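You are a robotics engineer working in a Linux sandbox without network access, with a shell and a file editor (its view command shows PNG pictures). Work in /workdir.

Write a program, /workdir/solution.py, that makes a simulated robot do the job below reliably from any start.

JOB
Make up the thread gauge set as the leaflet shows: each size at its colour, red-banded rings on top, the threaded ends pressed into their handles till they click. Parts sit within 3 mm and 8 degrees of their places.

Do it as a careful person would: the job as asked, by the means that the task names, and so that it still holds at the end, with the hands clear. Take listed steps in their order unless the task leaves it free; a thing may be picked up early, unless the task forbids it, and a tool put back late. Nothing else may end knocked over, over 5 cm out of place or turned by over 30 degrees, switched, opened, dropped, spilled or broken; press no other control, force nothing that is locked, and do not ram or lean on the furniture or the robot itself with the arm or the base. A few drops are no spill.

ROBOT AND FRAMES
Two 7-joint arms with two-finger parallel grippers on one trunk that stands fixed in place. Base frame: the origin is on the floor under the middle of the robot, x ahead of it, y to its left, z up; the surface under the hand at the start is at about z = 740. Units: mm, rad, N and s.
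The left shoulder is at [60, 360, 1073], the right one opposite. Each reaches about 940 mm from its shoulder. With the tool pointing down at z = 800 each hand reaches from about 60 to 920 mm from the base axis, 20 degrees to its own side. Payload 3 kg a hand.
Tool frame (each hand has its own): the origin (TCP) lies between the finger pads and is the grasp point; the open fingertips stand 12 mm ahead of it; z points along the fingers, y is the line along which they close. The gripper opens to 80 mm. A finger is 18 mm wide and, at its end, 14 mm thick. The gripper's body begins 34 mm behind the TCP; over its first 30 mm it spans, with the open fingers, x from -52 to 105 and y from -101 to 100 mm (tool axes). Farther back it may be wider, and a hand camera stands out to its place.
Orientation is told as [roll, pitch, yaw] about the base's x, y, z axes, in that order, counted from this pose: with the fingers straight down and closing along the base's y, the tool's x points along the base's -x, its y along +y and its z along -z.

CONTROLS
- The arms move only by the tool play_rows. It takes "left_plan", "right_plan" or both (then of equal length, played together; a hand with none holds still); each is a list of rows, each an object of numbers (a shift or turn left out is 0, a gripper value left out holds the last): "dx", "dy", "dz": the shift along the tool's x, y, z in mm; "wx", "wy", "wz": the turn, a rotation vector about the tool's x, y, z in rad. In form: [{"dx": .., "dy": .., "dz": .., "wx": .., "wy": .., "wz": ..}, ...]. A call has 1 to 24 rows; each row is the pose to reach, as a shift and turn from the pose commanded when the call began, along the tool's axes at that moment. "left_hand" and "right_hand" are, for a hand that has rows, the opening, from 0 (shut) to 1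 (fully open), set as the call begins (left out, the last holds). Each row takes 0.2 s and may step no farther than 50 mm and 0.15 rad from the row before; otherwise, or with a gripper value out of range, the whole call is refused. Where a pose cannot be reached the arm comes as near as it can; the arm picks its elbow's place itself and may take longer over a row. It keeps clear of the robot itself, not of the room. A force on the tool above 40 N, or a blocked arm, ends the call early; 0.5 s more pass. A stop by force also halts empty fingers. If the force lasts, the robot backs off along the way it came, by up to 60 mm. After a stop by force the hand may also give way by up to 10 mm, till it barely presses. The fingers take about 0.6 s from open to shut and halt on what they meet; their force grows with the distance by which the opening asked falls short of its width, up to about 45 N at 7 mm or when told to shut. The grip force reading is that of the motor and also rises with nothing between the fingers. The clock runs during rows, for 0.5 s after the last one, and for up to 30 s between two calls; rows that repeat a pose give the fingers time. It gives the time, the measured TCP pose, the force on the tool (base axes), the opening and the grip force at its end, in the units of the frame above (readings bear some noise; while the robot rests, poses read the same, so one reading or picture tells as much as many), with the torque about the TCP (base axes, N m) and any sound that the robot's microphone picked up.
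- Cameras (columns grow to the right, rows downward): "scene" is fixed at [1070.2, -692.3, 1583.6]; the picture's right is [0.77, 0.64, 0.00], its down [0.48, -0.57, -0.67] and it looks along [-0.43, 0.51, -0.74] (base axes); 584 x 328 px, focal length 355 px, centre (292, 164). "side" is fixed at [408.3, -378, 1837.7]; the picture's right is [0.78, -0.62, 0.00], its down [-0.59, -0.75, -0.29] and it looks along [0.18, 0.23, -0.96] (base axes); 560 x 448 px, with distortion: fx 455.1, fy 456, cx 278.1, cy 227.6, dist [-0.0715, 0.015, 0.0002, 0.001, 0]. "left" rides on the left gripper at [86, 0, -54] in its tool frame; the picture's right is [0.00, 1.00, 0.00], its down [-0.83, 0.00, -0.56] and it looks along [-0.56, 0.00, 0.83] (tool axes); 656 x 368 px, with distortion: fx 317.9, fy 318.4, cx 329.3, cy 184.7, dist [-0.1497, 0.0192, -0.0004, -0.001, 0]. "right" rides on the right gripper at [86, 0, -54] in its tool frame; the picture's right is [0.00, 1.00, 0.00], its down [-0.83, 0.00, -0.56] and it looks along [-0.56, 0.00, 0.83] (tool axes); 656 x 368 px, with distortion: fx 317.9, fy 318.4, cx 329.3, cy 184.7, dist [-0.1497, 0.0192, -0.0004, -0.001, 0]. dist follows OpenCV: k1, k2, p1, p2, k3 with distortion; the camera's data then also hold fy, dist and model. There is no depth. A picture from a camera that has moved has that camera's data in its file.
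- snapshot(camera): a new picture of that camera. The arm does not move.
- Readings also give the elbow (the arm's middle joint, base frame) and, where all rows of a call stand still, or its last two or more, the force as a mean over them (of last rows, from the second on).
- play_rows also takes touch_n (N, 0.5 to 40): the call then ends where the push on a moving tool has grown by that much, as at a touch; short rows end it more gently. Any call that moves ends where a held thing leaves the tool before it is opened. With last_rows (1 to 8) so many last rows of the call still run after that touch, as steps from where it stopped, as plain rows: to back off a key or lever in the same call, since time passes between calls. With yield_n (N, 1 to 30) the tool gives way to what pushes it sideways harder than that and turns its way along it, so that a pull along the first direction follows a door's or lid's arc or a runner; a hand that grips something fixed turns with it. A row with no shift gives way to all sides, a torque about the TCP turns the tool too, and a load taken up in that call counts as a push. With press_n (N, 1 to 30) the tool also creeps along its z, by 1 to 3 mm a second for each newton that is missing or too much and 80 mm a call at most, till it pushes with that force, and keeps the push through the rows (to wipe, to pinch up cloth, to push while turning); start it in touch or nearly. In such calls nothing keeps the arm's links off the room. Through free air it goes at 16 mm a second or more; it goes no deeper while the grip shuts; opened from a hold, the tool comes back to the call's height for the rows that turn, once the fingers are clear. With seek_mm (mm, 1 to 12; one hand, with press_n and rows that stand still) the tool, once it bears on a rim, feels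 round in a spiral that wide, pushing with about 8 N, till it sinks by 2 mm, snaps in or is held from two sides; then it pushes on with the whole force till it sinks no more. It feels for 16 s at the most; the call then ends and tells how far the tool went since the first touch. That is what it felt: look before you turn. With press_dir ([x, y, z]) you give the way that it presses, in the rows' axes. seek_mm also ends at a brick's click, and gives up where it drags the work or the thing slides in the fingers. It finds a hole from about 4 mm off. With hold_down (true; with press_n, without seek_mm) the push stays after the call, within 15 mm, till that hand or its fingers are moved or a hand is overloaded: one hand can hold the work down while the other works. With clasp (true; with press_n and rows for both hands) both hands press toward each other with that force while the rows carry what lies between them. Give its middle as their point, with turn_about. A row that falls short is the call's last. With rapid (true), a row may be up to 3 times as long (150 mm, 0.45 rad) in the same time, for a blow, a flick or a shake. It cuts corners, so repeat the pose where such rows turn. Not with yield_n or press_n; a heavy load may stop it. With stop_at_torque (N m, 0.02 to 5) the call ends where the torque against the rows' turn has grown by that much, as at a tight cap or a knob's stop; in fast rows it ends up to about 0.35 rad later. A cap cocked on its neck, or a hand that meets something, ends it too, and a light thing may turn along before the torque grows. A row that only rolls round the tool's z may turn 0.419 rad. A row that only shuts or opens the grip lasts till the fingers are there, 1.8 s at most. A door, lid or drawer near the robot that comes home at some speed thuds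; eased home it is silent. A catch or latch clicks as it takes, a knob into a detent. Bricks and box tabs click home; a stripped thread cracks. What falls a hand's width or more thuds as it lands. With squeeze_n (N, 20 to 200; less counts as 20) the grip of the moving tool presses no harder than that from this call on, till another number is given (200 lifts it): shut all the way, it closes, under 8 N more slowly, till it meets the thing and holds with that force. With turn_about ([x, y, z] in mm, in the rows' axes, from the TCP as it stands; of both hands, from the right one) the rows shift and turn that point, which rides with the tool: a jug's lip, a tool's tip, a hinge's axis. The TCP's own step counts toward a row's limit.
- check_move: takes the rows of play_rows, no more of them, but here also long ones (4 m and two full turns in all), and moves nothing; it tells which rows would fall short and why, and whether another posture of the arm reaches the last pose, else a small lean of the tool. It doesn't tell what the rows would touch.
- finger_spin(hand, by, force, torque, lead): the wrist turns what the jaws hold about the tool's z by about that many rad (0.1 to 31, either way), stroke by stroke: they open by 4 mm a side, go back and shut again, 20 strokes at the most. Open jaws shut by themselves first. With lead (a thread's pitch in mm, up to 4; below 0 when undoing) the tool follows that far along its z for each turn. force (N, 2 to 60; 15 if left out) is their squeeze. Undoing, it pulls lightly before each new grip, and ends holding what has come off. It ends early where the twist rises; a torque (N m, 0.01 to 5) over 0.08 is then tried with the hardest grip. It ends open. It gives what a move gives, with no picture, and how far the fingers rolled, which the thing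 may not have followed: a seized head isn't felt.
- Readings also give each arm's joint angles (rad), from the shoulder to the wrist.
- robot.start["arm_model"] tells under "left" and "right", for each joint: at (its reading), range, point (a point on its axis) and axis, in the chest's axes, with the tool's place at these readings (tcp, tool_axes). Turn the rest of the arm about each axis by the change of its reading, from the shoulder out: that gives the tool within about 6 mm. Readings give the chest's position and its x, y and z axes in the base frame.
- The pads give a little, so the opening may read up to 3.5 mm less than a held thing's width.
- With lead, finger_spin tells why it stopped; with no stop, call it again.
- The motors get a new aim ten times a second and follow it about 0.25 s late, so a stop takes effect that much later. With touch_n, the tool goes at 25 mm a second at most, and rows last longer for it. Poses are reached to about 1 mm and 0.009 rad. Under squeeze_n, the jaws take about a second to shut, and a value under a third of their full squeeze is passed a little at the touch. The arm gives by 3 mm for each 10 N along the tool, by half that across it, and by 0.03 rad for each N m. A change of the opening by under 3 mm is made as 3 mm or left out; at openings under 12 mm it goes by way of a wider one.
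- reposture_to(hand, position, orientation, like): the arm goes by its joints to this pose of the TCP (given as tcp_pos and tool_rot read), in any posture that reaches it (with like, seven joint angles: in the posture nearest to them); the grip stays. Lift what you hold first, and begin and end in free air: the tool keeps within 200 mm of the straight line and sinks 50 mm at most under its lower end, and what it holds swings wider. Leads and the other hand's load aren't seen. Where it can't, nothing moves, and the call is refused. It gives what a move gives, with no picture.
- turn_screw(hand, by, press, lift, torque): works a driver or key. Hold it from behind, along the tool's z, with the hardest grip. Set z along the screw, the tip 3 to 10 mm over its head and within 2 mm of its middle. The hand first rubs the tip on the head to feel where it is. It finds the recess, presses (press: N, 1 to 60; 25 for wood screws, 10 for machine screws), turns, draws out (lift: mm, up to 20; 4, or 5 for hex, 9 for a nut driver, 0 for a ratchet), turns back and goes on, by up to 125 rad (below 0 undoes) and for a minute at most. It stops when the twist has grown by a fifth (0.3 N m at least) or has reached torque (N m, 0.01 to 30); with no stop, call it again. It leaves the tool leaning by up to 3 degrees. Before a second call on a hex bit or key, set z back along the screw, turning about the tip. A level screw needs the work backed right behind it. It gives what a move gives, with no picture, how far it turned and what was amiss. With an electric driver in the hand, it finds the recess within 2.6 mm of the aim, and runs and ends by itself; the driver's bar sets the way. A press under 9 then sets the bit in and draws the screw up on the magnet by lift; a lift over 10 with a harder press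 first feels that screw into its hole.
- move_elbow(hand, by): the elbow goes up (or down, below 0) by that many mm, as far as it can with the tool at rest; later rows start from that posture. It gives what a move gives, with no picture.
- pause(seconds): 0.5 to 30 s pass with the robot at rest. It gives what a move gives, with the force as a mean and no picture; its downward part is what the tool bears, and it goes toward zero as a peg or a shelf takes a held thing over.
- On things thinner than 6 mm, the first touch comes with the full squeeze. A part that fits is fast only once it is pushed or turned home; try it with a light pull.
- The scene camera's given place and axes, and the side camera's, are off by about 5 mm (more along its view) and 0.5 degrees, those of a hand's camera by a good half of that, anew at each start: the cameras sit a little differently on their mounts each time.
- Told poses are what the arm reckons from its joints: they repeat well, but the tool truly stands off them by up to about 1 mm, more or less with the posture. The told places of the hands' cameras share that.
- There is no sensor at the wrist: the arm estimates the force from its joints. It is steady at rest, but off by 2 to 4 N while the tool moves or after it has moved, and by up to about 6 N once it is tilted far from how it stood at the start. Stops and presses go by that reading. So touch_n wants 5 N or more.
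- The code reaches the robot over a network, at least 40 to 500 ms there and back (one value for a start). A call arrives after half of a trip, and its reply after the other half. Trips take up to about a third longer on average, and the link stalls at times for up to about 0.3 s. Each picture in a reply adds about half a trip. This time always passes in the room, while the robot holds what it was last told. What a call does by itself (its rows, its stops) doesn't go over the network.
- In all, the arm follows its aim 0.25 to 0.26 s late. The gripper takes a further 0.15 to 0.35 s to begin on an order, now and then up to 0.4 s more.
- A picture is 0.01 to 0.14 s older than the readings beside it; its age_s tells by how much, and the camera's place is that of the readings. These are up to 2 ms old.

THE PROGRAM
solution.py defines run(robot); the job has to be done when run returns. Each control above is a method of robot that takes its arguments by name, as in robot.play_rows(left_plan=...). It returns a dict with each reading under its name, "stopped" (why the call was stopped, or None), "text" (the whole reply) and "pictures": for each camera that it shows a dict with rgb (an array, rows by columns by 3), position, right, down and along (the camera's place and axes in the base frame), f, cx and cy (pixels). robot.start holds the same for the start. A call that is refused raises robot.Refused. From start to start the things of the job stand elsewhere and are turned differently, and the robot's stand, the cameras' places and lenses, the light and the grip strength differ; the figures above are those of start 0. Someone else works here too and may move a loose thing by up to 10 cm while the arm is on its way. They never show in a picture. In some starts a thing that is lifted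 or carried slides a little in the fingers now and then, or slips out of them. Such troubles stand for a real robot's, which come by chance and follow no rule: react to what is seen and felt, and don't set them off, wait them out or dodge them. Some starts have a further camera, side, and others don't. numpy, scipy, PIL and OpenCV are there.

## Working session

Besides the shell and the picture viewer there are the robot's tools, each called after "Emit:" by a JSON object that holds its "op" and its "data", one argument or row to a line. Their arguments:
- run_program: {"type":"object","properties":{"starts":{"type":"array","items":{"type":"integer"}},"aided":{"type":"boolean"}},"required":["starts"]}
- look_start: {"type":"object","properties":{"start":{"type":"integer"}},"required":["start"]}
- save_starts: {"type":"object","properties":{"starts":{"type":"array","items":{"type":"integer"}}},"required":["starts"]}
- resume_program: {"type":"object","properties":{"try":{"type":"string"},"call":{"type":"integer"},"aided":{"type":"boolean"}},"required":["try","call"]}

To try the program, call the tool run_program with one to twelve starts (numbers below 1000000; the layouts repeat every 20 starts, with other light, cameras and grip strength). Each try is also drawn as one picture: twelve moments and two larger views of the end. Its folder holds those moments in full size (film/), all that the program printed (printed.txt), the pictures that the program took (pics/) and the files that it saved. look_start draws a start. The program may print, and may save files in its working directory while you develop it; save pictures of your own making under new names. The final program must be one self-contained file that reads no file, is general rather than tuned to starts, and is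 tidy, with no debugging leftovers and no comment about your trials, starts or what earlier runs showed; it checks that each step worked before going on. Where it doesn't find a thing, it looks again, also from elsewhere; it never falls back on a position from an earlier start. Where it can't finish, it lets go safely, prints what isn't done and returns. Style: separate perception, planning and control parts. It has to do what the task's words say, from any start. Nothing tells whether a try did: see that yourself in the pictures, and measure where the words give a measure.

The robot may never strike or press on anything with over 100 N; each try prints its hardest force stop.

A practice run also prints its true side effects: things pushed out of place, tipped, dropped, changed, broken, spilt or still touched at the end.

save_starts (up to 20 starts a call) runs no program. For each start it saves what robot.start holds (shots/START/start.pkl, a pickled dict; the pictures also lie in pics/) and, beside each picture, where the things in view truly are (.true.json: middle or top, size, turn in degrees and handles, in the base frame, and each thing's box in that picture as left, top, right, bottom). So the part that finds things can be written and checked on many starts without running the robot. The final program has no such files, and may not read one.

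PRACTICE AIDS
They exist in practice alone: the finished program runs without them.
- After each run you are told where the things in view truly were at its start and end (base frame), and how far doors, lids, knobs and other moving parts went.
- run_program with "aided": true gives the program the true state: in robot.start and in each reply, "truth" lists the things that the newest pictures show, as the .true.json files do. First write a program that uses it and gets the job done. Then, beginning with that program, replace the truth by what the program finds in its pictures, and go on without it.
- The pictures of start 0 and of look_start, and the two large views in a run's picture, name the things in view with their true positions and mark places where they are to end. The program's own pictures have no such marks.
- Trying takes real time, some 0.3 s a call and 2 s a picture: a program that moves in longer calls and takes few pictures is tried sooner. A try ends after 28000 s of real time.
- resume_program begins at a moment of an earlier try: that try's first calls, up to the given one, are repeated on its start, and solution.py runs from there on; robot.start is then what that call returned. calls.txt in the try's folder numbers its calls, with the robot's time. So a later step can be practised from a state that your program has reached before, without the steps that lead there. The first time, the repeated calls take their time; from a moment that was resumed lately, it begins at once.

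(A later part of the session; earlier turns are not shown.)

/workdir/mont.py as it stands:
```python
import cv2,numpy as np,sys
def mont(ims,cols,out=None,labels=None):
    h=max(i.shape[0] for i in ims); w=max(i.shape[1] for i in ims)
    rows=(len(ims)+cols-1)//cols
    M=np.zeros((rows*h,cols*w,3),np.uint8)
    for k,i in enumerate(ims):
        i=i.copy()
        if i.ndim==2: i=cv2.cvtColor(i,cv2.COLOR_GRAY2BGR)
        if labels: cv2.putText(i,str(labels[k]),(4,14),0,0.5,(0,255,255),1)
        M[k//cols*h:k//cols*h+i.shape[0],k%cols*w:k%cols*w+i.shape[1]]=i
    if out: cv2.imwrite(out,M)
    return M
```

View /workdir/v/a.png

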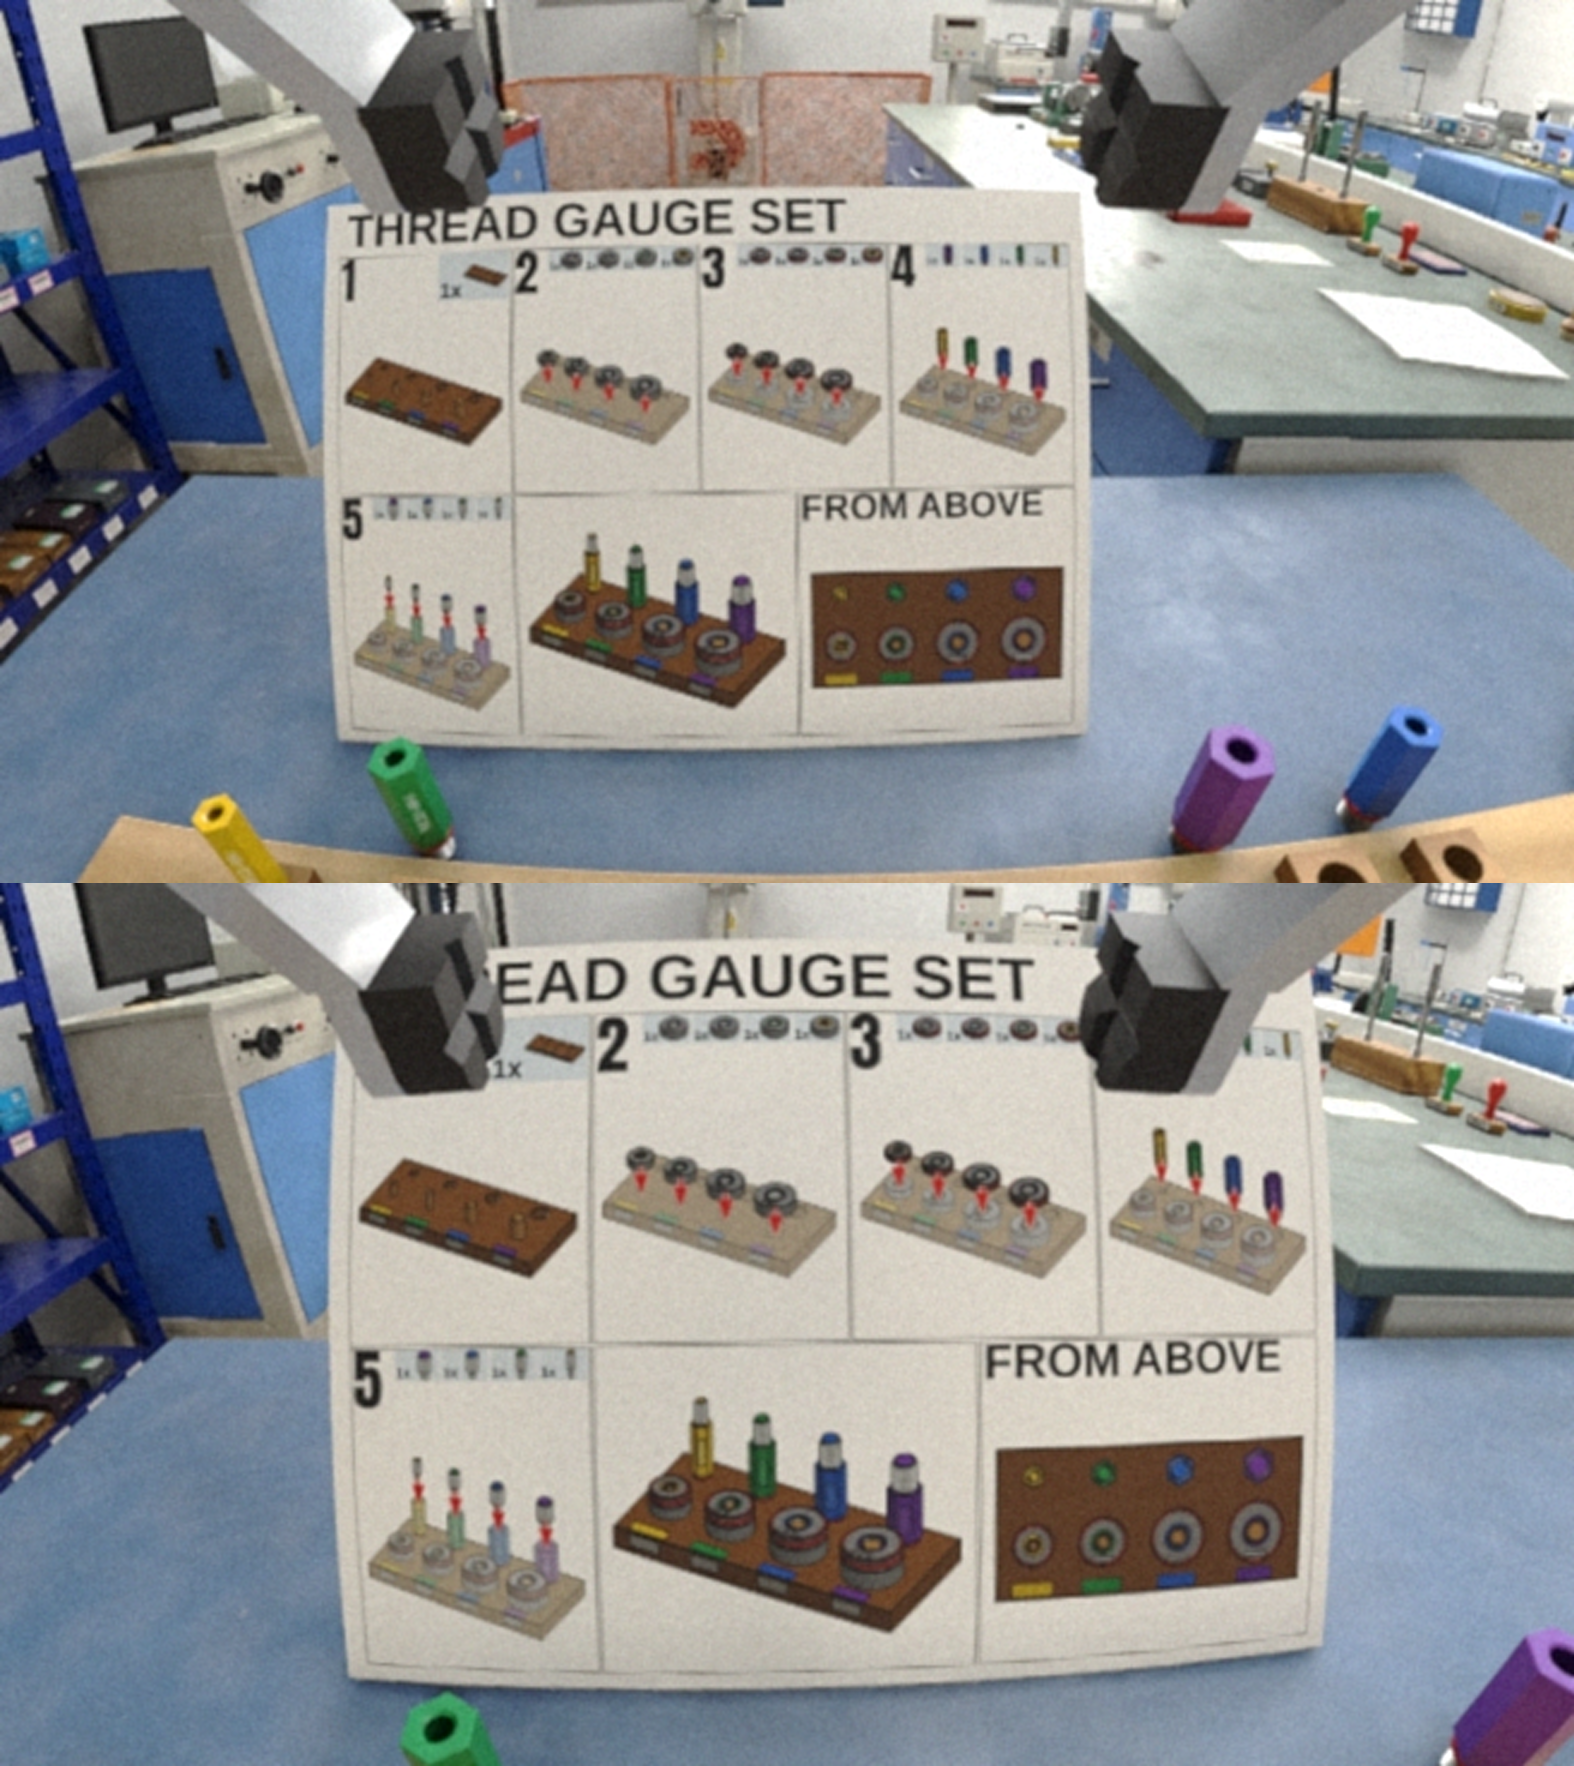

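View /workdir/v/b.png

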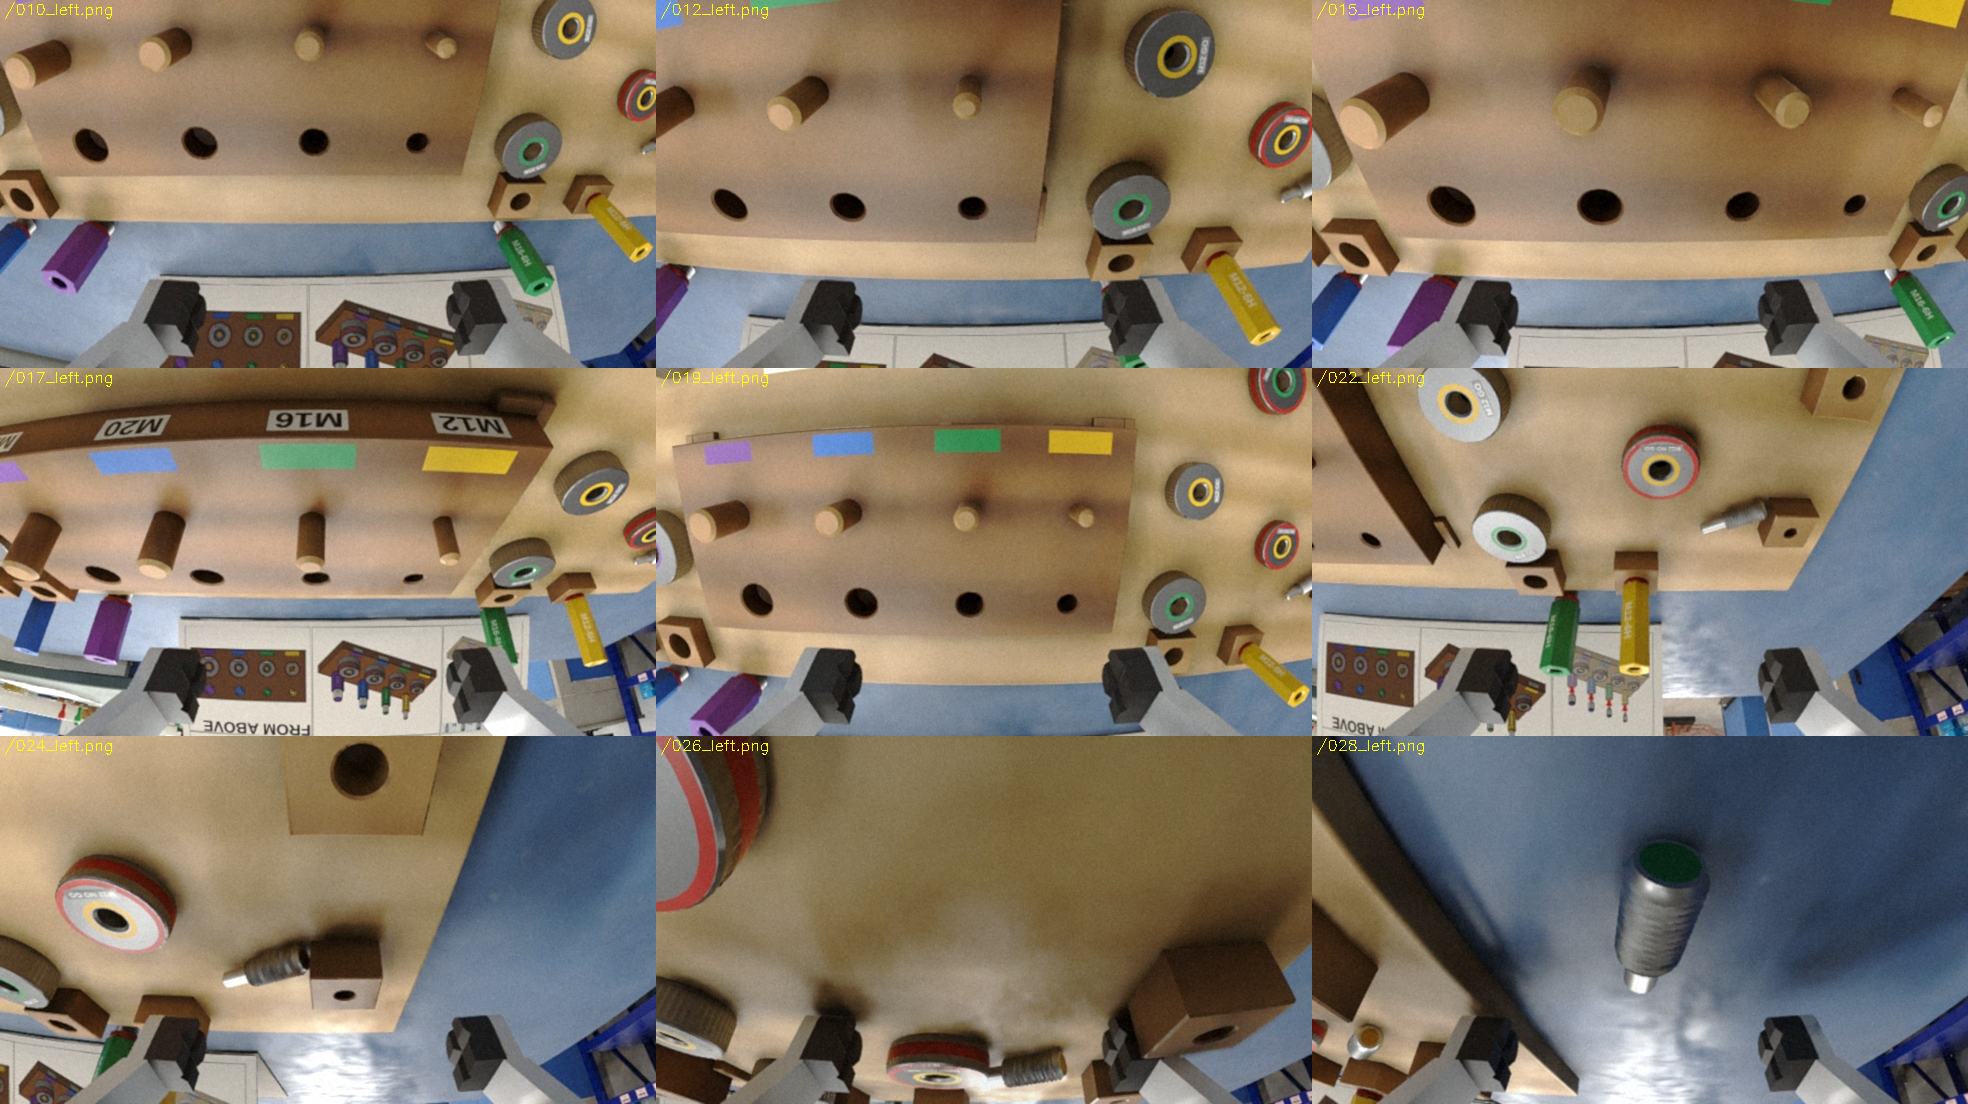

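View /workdir/v/c.png

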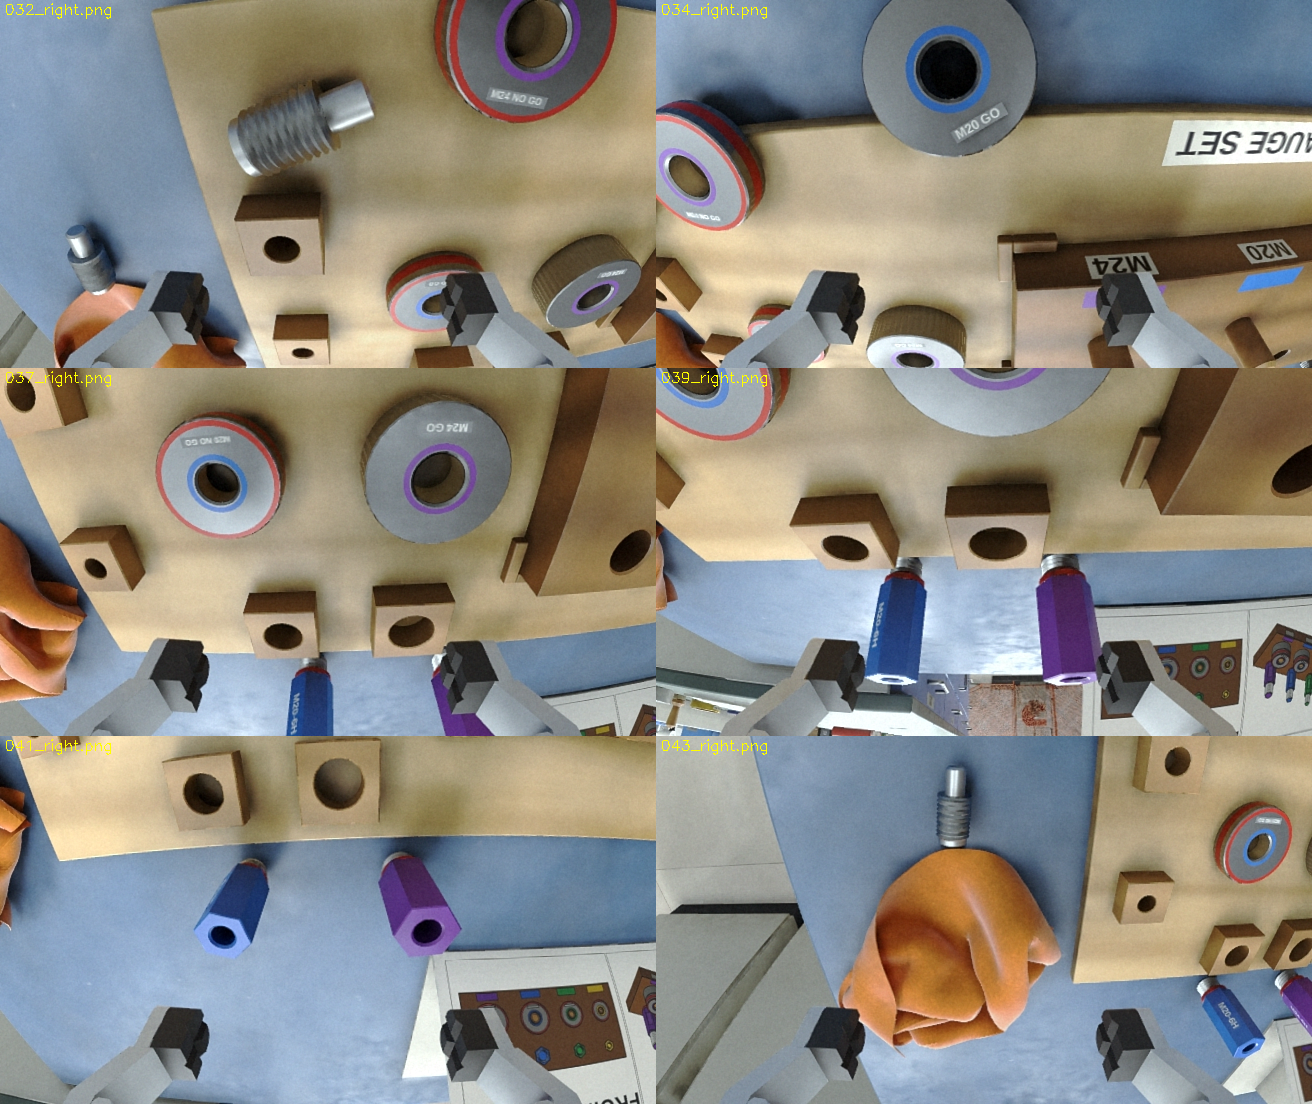

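```bash
cd /workdir; python3 -c "import torch" ; python3 -c "import sklearn"; python3 -c "import matplotlib; print(matplotlib.__version__)"; which gcc g++ cc; free -g; df -h /workdir | tail -1
mkdir -p dev; cat > dev/probe.py <<'E'
import numpy as np, os, sys, pickle, time
from scipy.spatial.transform import Rotation as Rot
R0=np.diag([-1.,1,-1])
def rot_of(rpy): return Rot.from_euler('xyz',rpy).as_matrix()@R0
def frame(z,x):
    z=np.array(z,float); z/=np.linalg.norm(z); x=np.array(x,float); x-=z*(x@z); x/=np.linalg.norm(x)
    return np.c_[x,np.cross(z,x),z]
def look(cam,target,up):
    "tool pose so that camera at cam looks at target; tool +x roughly along up"
    a=np.array(target,float)-cam; C=frame(a,up)   # x=-down of picture
    T=frame([-0.5624,0,0.8268],[1,0,0])
    R=C@T.T
    return np.array(cam,float)-R@[86,0,-54],R
LOG=[]
class Arm:
    def __init__(s,robot,side):
        s.r=robot; s.side=side; s.last=robot.start; s.sync()
    def meas(s): return np.array(s.last[s.side+'_tcp_pos']),rot_of(s.last[s.side+'_tool_rot'])
    def sync(s): s.p,s.R=s.meas()
    def go(s,p,R=None,step=40,hand=None,hold=0,**kw):
        p=np.array(p,float); R=s.R if R is None else R
        d=s.R.T@(p-s.p); w=Rot.from_matrix(s.R.T@R).as_rotvec()
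        n=int(max(1,np.ceil(np.linalg.norm(d)/step),np.ceil(np.linalg.norm(w)/0.14)))
        n=min(n,24-hold)
        rows=[dict(zip(['dx','dy','dz','wx','wy','wz'],map(float,np.r_[d,w]*min(k+1,n)/n))) for k in range(n+hold)]
        if hand is not None: kw[s.side+'_hand']=hand
        t=time.time()
        o=s.r.play_rows(**{s.side+'_plan':rows},**kw)
        s.p=p; s.R=R; s.last=o
        mp,mR=s.meas(); e=Rot.from_matrix(mR@R.T).as_rotvec()
        print('go',s.side[0],p.round(1),'err',(mp-p).round(1),e.round(3),'F',o[s.side+'_force'],'gap',o[s.side+'_finger_gap'],o[s.side+'_grip_force'],o['stopped'],round(time.time()-t,1),o['clock'],{k:v for k,v in o.items() if not k.startswith(('left_','right_','chest','text','truth','pictures','clock','stopped','left joints','right joints'))})
        if o['stopped'] or np.linalg.norm(mp-p)>2 or np.linalg.norm(e)>0.02 or 'press_n' in kw: s.sync()
        return o
    def snap(s,tag=''):
        o=s.r.snapshot(camera=s.side)
        LOG.append(dict(tag=tag,side=s.side,pic=o['pictures'][s.side],truth=o.get('truth'),read={k:v for k,v in s.last.items() if k not in('pictures','truth','text')}))
        return o
def save(): pickle.dump(LOG,open('log.pkl','wb'))
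def truth(o,name):
    for t in o['truth']:
        if t['name']==name: return t
E
cat > solution.py <<'E'
import sys; sys.path.insert(0,'/workdir/dev')
from probe import *
def run(robot):
    L=Arm(robot,'left'); Rr=Arm(robot,'right')
    # start 11: stand around (470,40)
    Rr.go([450,-450,1000],R0)
    c=np.array([470,35,775.])
    for yaw,pitch,dist in [(0,0.3,220),(0,-0.3,200),(1.2,0.2,230),(2.2,0.2,230),(-1.2,0.2,230),(-1.2,-0.3,200),(0,0.55,170)]:
        R=rot_of([0,pitch,yaw]); cam=c-R@[-0.5624,0,0.8268]*dist; p=cam-R@[86,0,-54]
        p[2]=max(p[2],900)
        if yaw==-1.2 and pitch>0: L.go([470,35,980],R0)
        L.go(p,R); L.snap('stand')
    L.go([450,100,1050],R0)
    # view of the left hand with the right camera
    Rr.go([400,-250,1050],R0)
    Rr.go(*look(np.array([450,-130,1120.]),[450,100,1090],[0,0,-1])); Rr.snap('hand')
    for yaw in (0.785,1.571,0,-0.785,-1.571):
        L.go([450,100,1050],rot_of([0,0,yaw])); Rr.snap('hand')
    L.go([450,100,1050],rot_of([0,0,0]),hand=0,hold=4); Rr.snap('hand'); L.snap('fingers')
    L.go([450,100,1050],rot_of([0,0,1.571])); Rr.snap('hand')
    Rr.go([400,-350,1050],R0)
    # support function by touch on bare table, left side
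    L.go([450,580,900],R0)
    for pitch in (0,-0.4,-0.6,-0.785,-0.9):
        L.go([480,570,830],rot_of([0,pitch,0])); 
    save()
E
```

```text
               total        used        free      shared  buff/cache   available
Mem:               3           0           3           0           0           3
Swap:              0           0           0
/dev/vda        252G  1.5G   80G   2% /Traceback (most recent call last):
  File "<string>", line 1, in <module>
    import torch
ModuleNotFoundError: No module named 'torch'
Traceback (most recent call last):
  File "<string>", line 1, in <module>
    import sklearn
ModuleNotFoundError: No module named 'sklearn'
Traceback (most recent call last):
  File "<string>", line 1, in <module>
    import matplotlib; print(matplotlib.__version__)
    ^^^^^^^^^^^^^^^^^
ModuleNotFoundError: No module named 'matplotlib'
which: no gcc in (/usr/local/sbin:/usr/local/bin:/usr/sbin:/usr/bin:/sbin:/bin)
which: no g++ in (/usr/local/sbin:/usr/local/bin:/usr/sbin:/usr/bin:/sbin:/bin)
which: no cc in (/usr/local/sbin:/usr/local/bin:/usr/sbin:/usr/bin:/sbin:/bin)
```

Emit:
{"op": "run_program", "data": {
  "starts": [11],
  "aided": true
}}

```text
start 11: the program ran to its end; ended at 74 s after 42 calls; force stops 0; side effects: none; picture: runs/005_start11/film.png
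truly, at the start (base frame, mm): twelve millimetre go ring middle [310.0, 151.0, 747.0], turned 96.0 degrees; twelve millimetre no-go ring middle [428.0, 282.0, 757.0], turned 157.0 degrees; yellow plug gauge handle middle [555.0, 290.0, 791.0], turned -90.0 degrees; sixteen millimetre go ring middle [468.0, 215.0, 760.0], turned -90.0 degrees; sixteen millimetre no-go ring middle [294.0, 252.0, 746.0], turned -16.0 degrees; green plug gauge handle middle [562.0, 132.0, 789.0], turned 114.0 degrees; twenty millimetre go ring middle [288.0, -168.0, 749.0], turned 168.0 degrees; twenty millimetre no-go ring middle [468.0, -273.0, 758.0], turned -90.0 degrees; blue plug gauge handle middle [555.0, -340.0, 764.0], turned 3.0 degrees; twenty-four millimetre go ring middle [468.0, -185.0, 762.0], turned -90.0 degrees; twenty-four millimetre no-go ring middle [350.0, -271.0, 759.0], turned -116.0 degrees; purple plug gauge handle middle [555.0, -190.0, 791.0], turned -90.0 degrees; twelve millimetre go end middle [472.0, 401.0, 758.0], turned -90.0 degrees; sixteen millimetre go end middle [375.0, 364.0, 760.0], turned 4.0 degrees; twenty millimetre go end middle [505.0, -350.0, 775.0], turned -90.0 degrees; twenty-four millimetre go end middle [448.0, -380.0, 764.0], turned -30.0 degrees
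truly, at the end (base frame, mm): twelve millimetre go ring middle [310.0, 151.0, 747.0], turned 96.0 degrees; twelve millimetre no-go ring middle [428.0, 282.0, 757.0], turned 157.0 degrees; yellow plug gauge handle middle [555.0, 290.0, 791.0], turned -90.0 degrees; sixteen millimetre go ring middle [468.0, 215.0, 760.0], turned -90.0 degrees; sixteen millimetre no-go ring middle [294.0, 252.0, 746.0], turned -16.0 degrees; green plug gauge handle middle [562.0, 132.0, 789.0], turned 114.0 degrees; twenty millimetre go ring middle [288.0, -168.0, 749.0], turned 168.0 degrees; twenty millimetre no-go ring middle [468.0, -273.0, 758.0], turned -90.0 degrees; blue plug gauge handle middle [555.0, -340.0, 764.0], turned 3.0 degrees; twenty-four millimetre go ring middle [468.0, -185.0, 762.0], turned -90.0 degrees; twenty-four millimetre no-go ring middle [350.0, -271.0, 759.0], turned -116.0 degrees; purple plug gauge handle middle [555.0, -190.0, 791.0], turned -90.0 degrees; twelve millimetre go end middle [472.0, 401.0, 758.0], turned -90.0 degrees; sixteen millimetre go end middle [375.0, 364.0, 760.0], turned 4.0 degrees; twenty millimetre go end middle [505.0, -350.0, 775.0], turned -90.0 degrees; twenty-four millimetre go end middle [448.0, -380.0, 764.0], turned -30.0 degrees
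ap 80.1 0.1 None 2.7 14.6 {}
go l [470.  35. 980.] err [ 0.4 -0.5  0. ] [-0.004  0.    -0.002] F [-0.3, -0.4, 0.4] gap 80.1 0.1 None 3.4 19.9 {}
go l [464.4  49.4 917.1] err [ 0.2  0.  -0.4] [-0.002  0.001 -0.006] F [-0.8, -1.2, -0.5] gap 80.1 0.1 None 2.3 22.6 {}
go l [448.9  89.3 900. ] err [-0.   0.   0.1] [-0.002 -0.003 -0.003] F [-1.2, -0.8, -1.6] gap 80.1 0.1 None 1.3 24.8 {}
go l [507.1  35.  900. ] err [ 0.1  0.  -0.6] [ 0.003 -0.004 -0.002] F [-0.5, -0.4, -3.0] gap 80.1 0.0 None 2.7 28.5 {}
go l [ 450.  100. 1050.] err [0.3 0.5 0.2] [-0.005 -0.003 -0.002] F [-0.3, -0.8, 0.2] gap 80.1 0.1 None 1.6 31.0 {}
go r [ 400. -250. 1050.] err [-1.  -0.3  0.2] [-0.003 -0.002 -0.   ] F [0.6, -0.4, 0.8] gap 80.1 0.0 None 1.8 33.0 {}
go r [ 450.   -32.5 1148.4] err [-0.5  0.2  0.2] [-0.005 -0.001  0.006] F [0.5, 0.4, -2.6] gap 80.1 0.0 None 2.7 36.5 {}
go l [ 450.  100. 1050.] err [0.3 0.5 0. ] [0.002 0.005 0.004] F [-1.3, -1.6, -1.6] gap 80.1 0.0 None 1.6 39.0 {}
go l [ 450.  100. 1050.] err [0.2 0.  0.3] [-0.002 -0.     0.001] F [-0.6, -1.4, -0.5] gap 80.1 0.1 None 1.8 41.7 {}
go l [ 450.  100. 1050.] err [ 0.3 -0.6  0.3] [ 0.     0.    -0.005] F [0.6, 1.0, -0.1] gap 80.1 0.0 None 2.8 45.5 {}
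go l [ 450.  100. 1050.] err [-0.1 -0.8 -0.1] [-0.002  0.002  0.   ] F [0.3, -2.3, -0.5] gap 80.1 0.0 None 1.8 48.1 {}
go l [ 450.  100. 1050.] err [ 0.4 -0.2 -0.1] [-0.002  0.003 -0.005] F [-1.6, 0.1, -1.6] gap 80.1 0.0 None 1.8 50.7 {}
go l [ 450.  100. 1050.] err [-0.2  0.1 -0.3] [-0.002 -0.002 -0.004] F [0.6, 0.1, -0.6] gap 0.0 29.5 None 3.3 55.2 {}
go l [ 450.  100. 1050.] err [ 0.1 -0.6  0.3] [ 0.003 -0.003 -0.002] F [-1.7, -1.2, 0.3] gap 0.0 28.8 None 2.6 59.5 {}
go r [ 400. -350. 1050.] err [-0.1 -0.6 -0.2] [ 0.002 -0.    -0.007] F [0.2, 3.8, -0.3] gap 80.1 0.0 None 2.9 63.5 {}
go l [450. 580. 900.] err [ 0.  -1.1 -0.2] [-0.004  0.002 -0.004] F [0.3, -1.6, -1.8] gap 0.0 29.2 None 2.8 67.0 {}
go l [480. 570. 830.] err [ 0.2  0.4 -0.5] [-0.002  0.004  0.002] F [-1.0, -1.1, -0.4] gap 0.0 29.1 None 0.9 68.3 {}
go l [480. 570. 830.] err [ 0.2 -0.2  0.1] [ 0.002 -0.    -0.002] F [0.7, -0.7, -1.4] gap 0.0 29.8 None 1.0 69.7 {}
go l [480. 570. 830.] err [-0.3 -0.1 -0.3] [ 0.002 -0.004 -0.003] F [-0.4, -0.2, -2.9] gap 0.0 29.3 None 1.2 71.1 {}
go l [480. 570. 830.] err [-0.2  0.4  0.2] [-0.001  0.001 -0.001] F [0.6, 1.1, -1.8] gap 0.0 29.4 None 1.1 72.4 {}
go l [480. 570. 830.] err [ 0.3  0.3 -0.2] [-0.002  0.001 -0.   ] F [-0.4, -2.2, -0.7] gap 0.0 29.8 None 0.8 73.5 {}
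```

```bash
cd /workdir; python3 - <<'E'
import cv2,pickle
from mont import mont
L=pickle.load(open('runs/005_start11/log.pkl','rb'))
ims=[l['pic']['rgb'][...,::-1] for l in L if l['tag']=='hand']+[l['pic']['rgb'][...,::-1] for l in L if l['tag']=='fingers']
mont(ims,3,'v/a.png')
mont([l['pic']['rgb'][...,::-1] for l in L if l['tag']=='stand'],3,'v/b.png')
E
```

```text
(no output)
```

View /workdir/v/a.png

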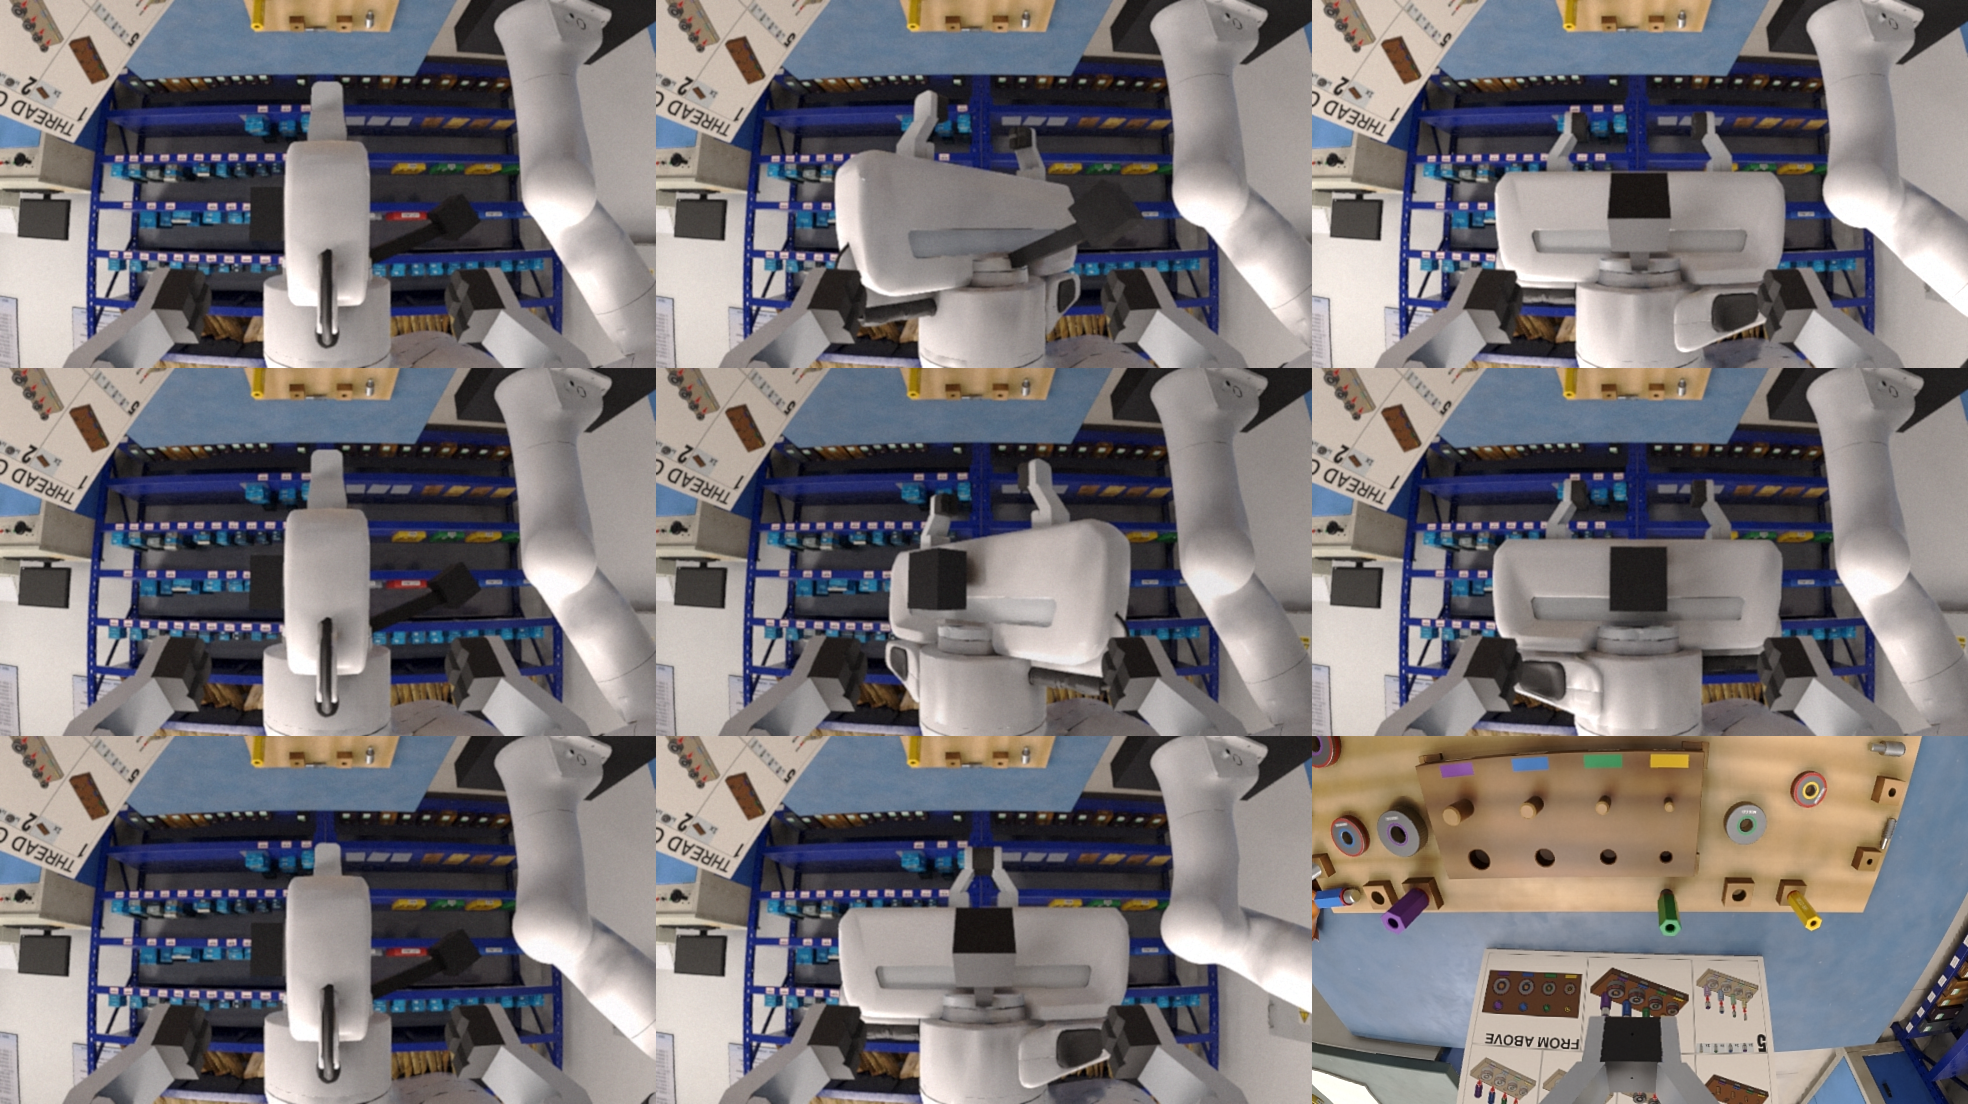

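View /workdir/v/b.png

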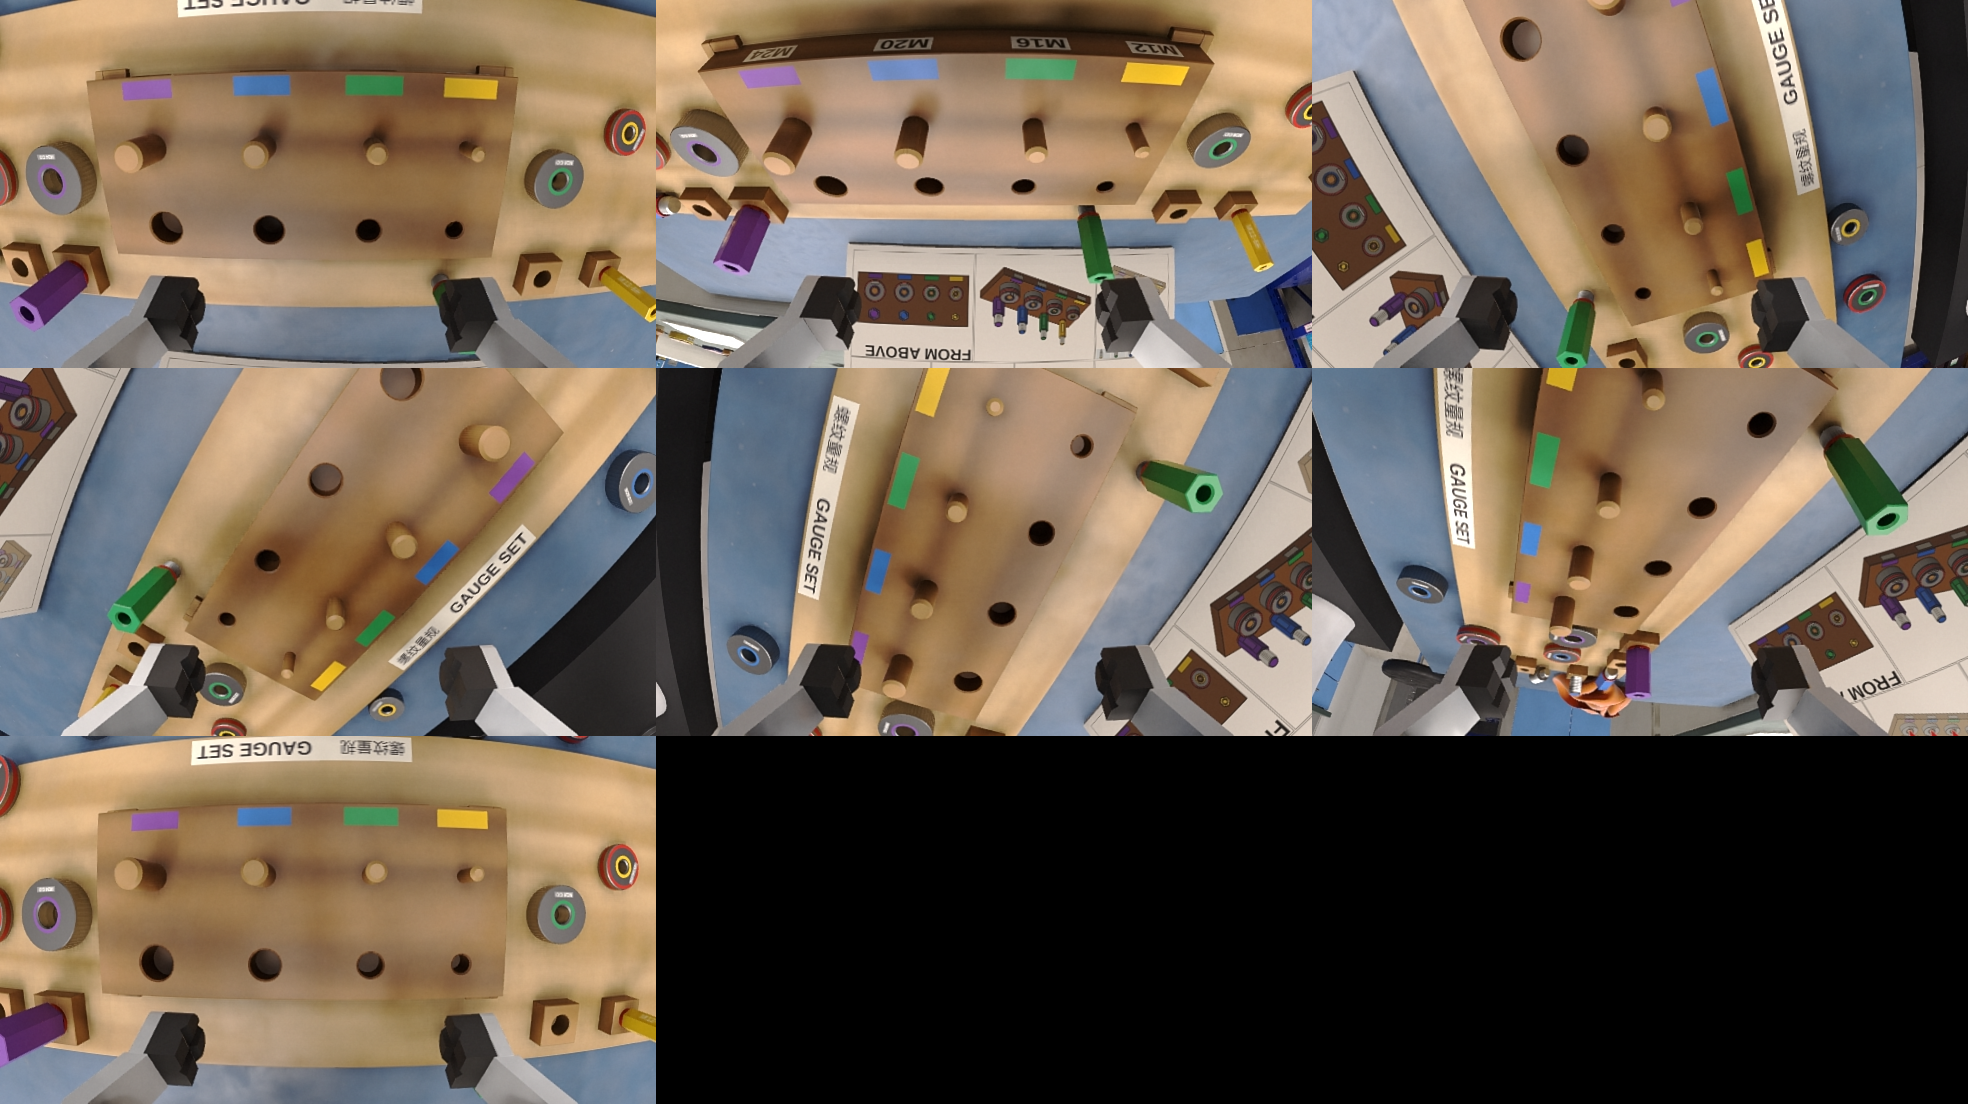

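```bash
cd /workdir; cat > dev/cam.py <<'E'
import numpy as np, cv2
from scipy.spatial.transform import Rotation as Rot
class View:
    def __init__(s,pic):
        s.rgb=pic['rgb']; s.p=np.array(pic['position'],float)
        A=np.c_[pic['right'],pic['down'],pic['along']]; u,_,v=np.linalg.svd(A); s.R=u@v
        s.f=np.array([pic['f'],pic.get('fy',pic['f'])]); s.c=np.array([pic['cx'],pic['cy']]); s.d=np.array(pic.get('dist',np.zeros(5)))
    def project(s,P):
        q=(np.asarray(P,float)-s.p)@s.R; z=np.maximum(q[...,2],1e-3); x=q[...,0]/z; y=q[...,1]/z
        k1,k2,p1,p2,k3=s.d; r=np.minimum(x*x+y*y,3.5); g=1+r*(k1+r*(k2+r*k3))
        return np.stack([x*g+2*p1*x*y+p2*(r+2*x*x),y*g+p1*(r+2*y*y)+2*p2*x*y],-1)*s.f+s.c
    def rays(s,uv):
        K=np.array([[s.f[0],0,s.c[0]],[0,s.f[1],s.c[1]],[0,0,1]])
        n=cv2.undistortPointsIter(np.asarray(uv,float).reshape(-1,1,2),K,s.d,None,None,(3,40,1e-6)).reshape(-1,2)
        d=np.c_[n,np.ones(len(n))]@s.R.T; return d/np.linalg.norm(d,axis=1)[:,None]
    def rect(s,o,ex,ey,xs,ys):
        P=np.asarray(o,float)+xs[None,:,None]*np.asarray(ex)+ys[:,None,None]*np.asarray(ey)
        m=s.project(P).astype(np.float32); return cv2.remap(s.rgb,m[...,0],m[...,1],cv2.INTER_CUBIC)
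def grid(im,xs,ys,step=10):
    im=np.ascontiguousarray(im[...,::-1]); o=im.copy()
    for v in np.arange(np.ceil(min(xs)/step)*step,max(xs),step):
        i=int(np.argmin(abs(xs-v))); cv2.line(o,(i,0),(i,len(ys)),(0,255,255) if v%(5*step)==0 else (0,200,0),1)
        if v%(2*step)==0: cv2.putText(im,'%d'%v,(i+2,12),0,0.4,(0,255,255),1); cv2.putText(o,'%d'%v,(i+2,12),0,0.4,(0,255,255),1)
    for v in np.arange(np.ceil(min(ys)/step)*step,max(ys),step):
        i=int(np.argmin(abs(ys-v))); cv2.line(o,(0,i),(len(xs),i),(0,255,255) if v%(5*step)==0 else (0,200,0),1)
        if v%(2*step)==0: cv2.putText(im,'%d'%v,(2,i-2),0,0.4,(0,255,255),1); cv2.putText(o,'%d'%v,(2,i-2),0,0.4,(0,255,255),1)
    return cv2.addWeighted(im,0.65,o,0.35,0)
E
python3 - <<'E'
import sys; sys.path.insert(0,'dev')
from cam import *; from probe import rot_of
import pickle
from mont import mont
L=[l for l in pickle.load(open('runs/005_start11/log.pkl','rb')) if l['tag']=='hand']
p=np.array([450,100,1050.])
xs=np.arange(-115,120,0.25); ys=np.arange(-170,25,0.25)
out=[]
R=rot_of([0,0,0]); out.append(grid(View(L[3]['pic']).rect(p,R[:,0],R[:,2],xs,ys),xs,ys))
R=rot_of([0,0,1.571]); out.append(grid(View(L[2]['pic']).rect(p,R[:,1],R[:,2],xs,ys),xs,ys))
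mont(out,2,'v/a.png')
E
```

```text
(no output)
```

View /workdir/v/a.png

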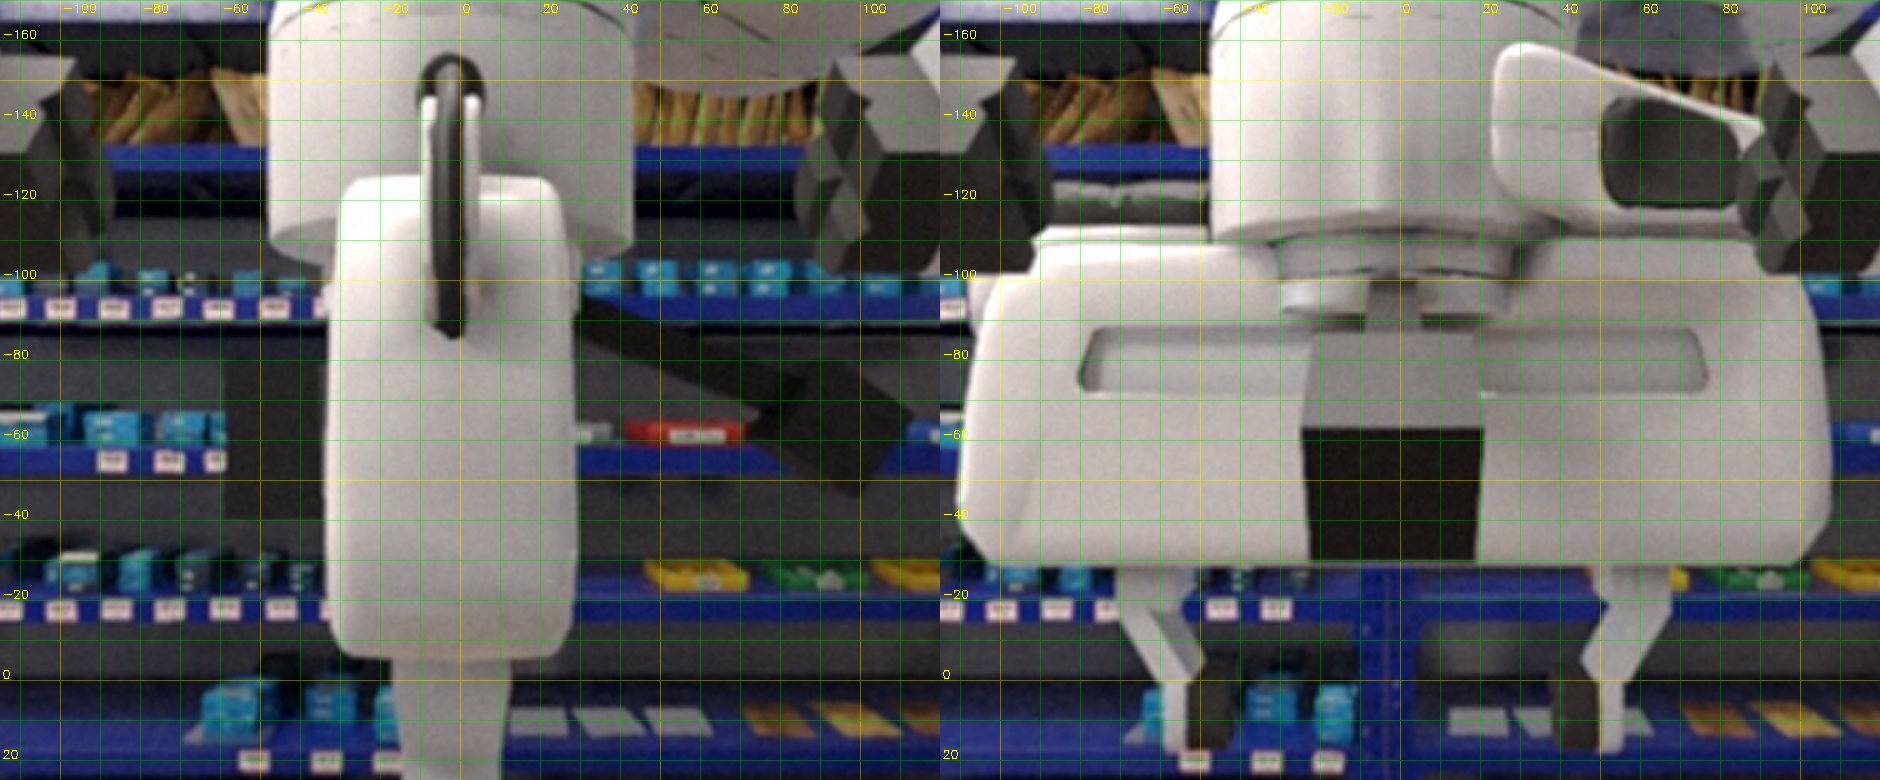

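```bash
cd /workdir; python3 - <<'E'
import sys; sys.path.insert(0,'dev')
from cam import *; from probe import rot_of
import pickle
from mont import mont
L=[l for l in pickle.load(open('runs/005_start11/log.pkl','rb')) if l['tag']=='stand']
ys=np.arange(-120,190,0.2); xs=np.arange(385,545,0.2)
out=[]
for k in (6,3):
    out.append(grid(View(L[k]['pic']).rect([0,0,776],[0,1,0],[1,0,0],ys,xs),ys,xs))
mont(out,1,'v/a.png')
E
```

```text
(no output)
```

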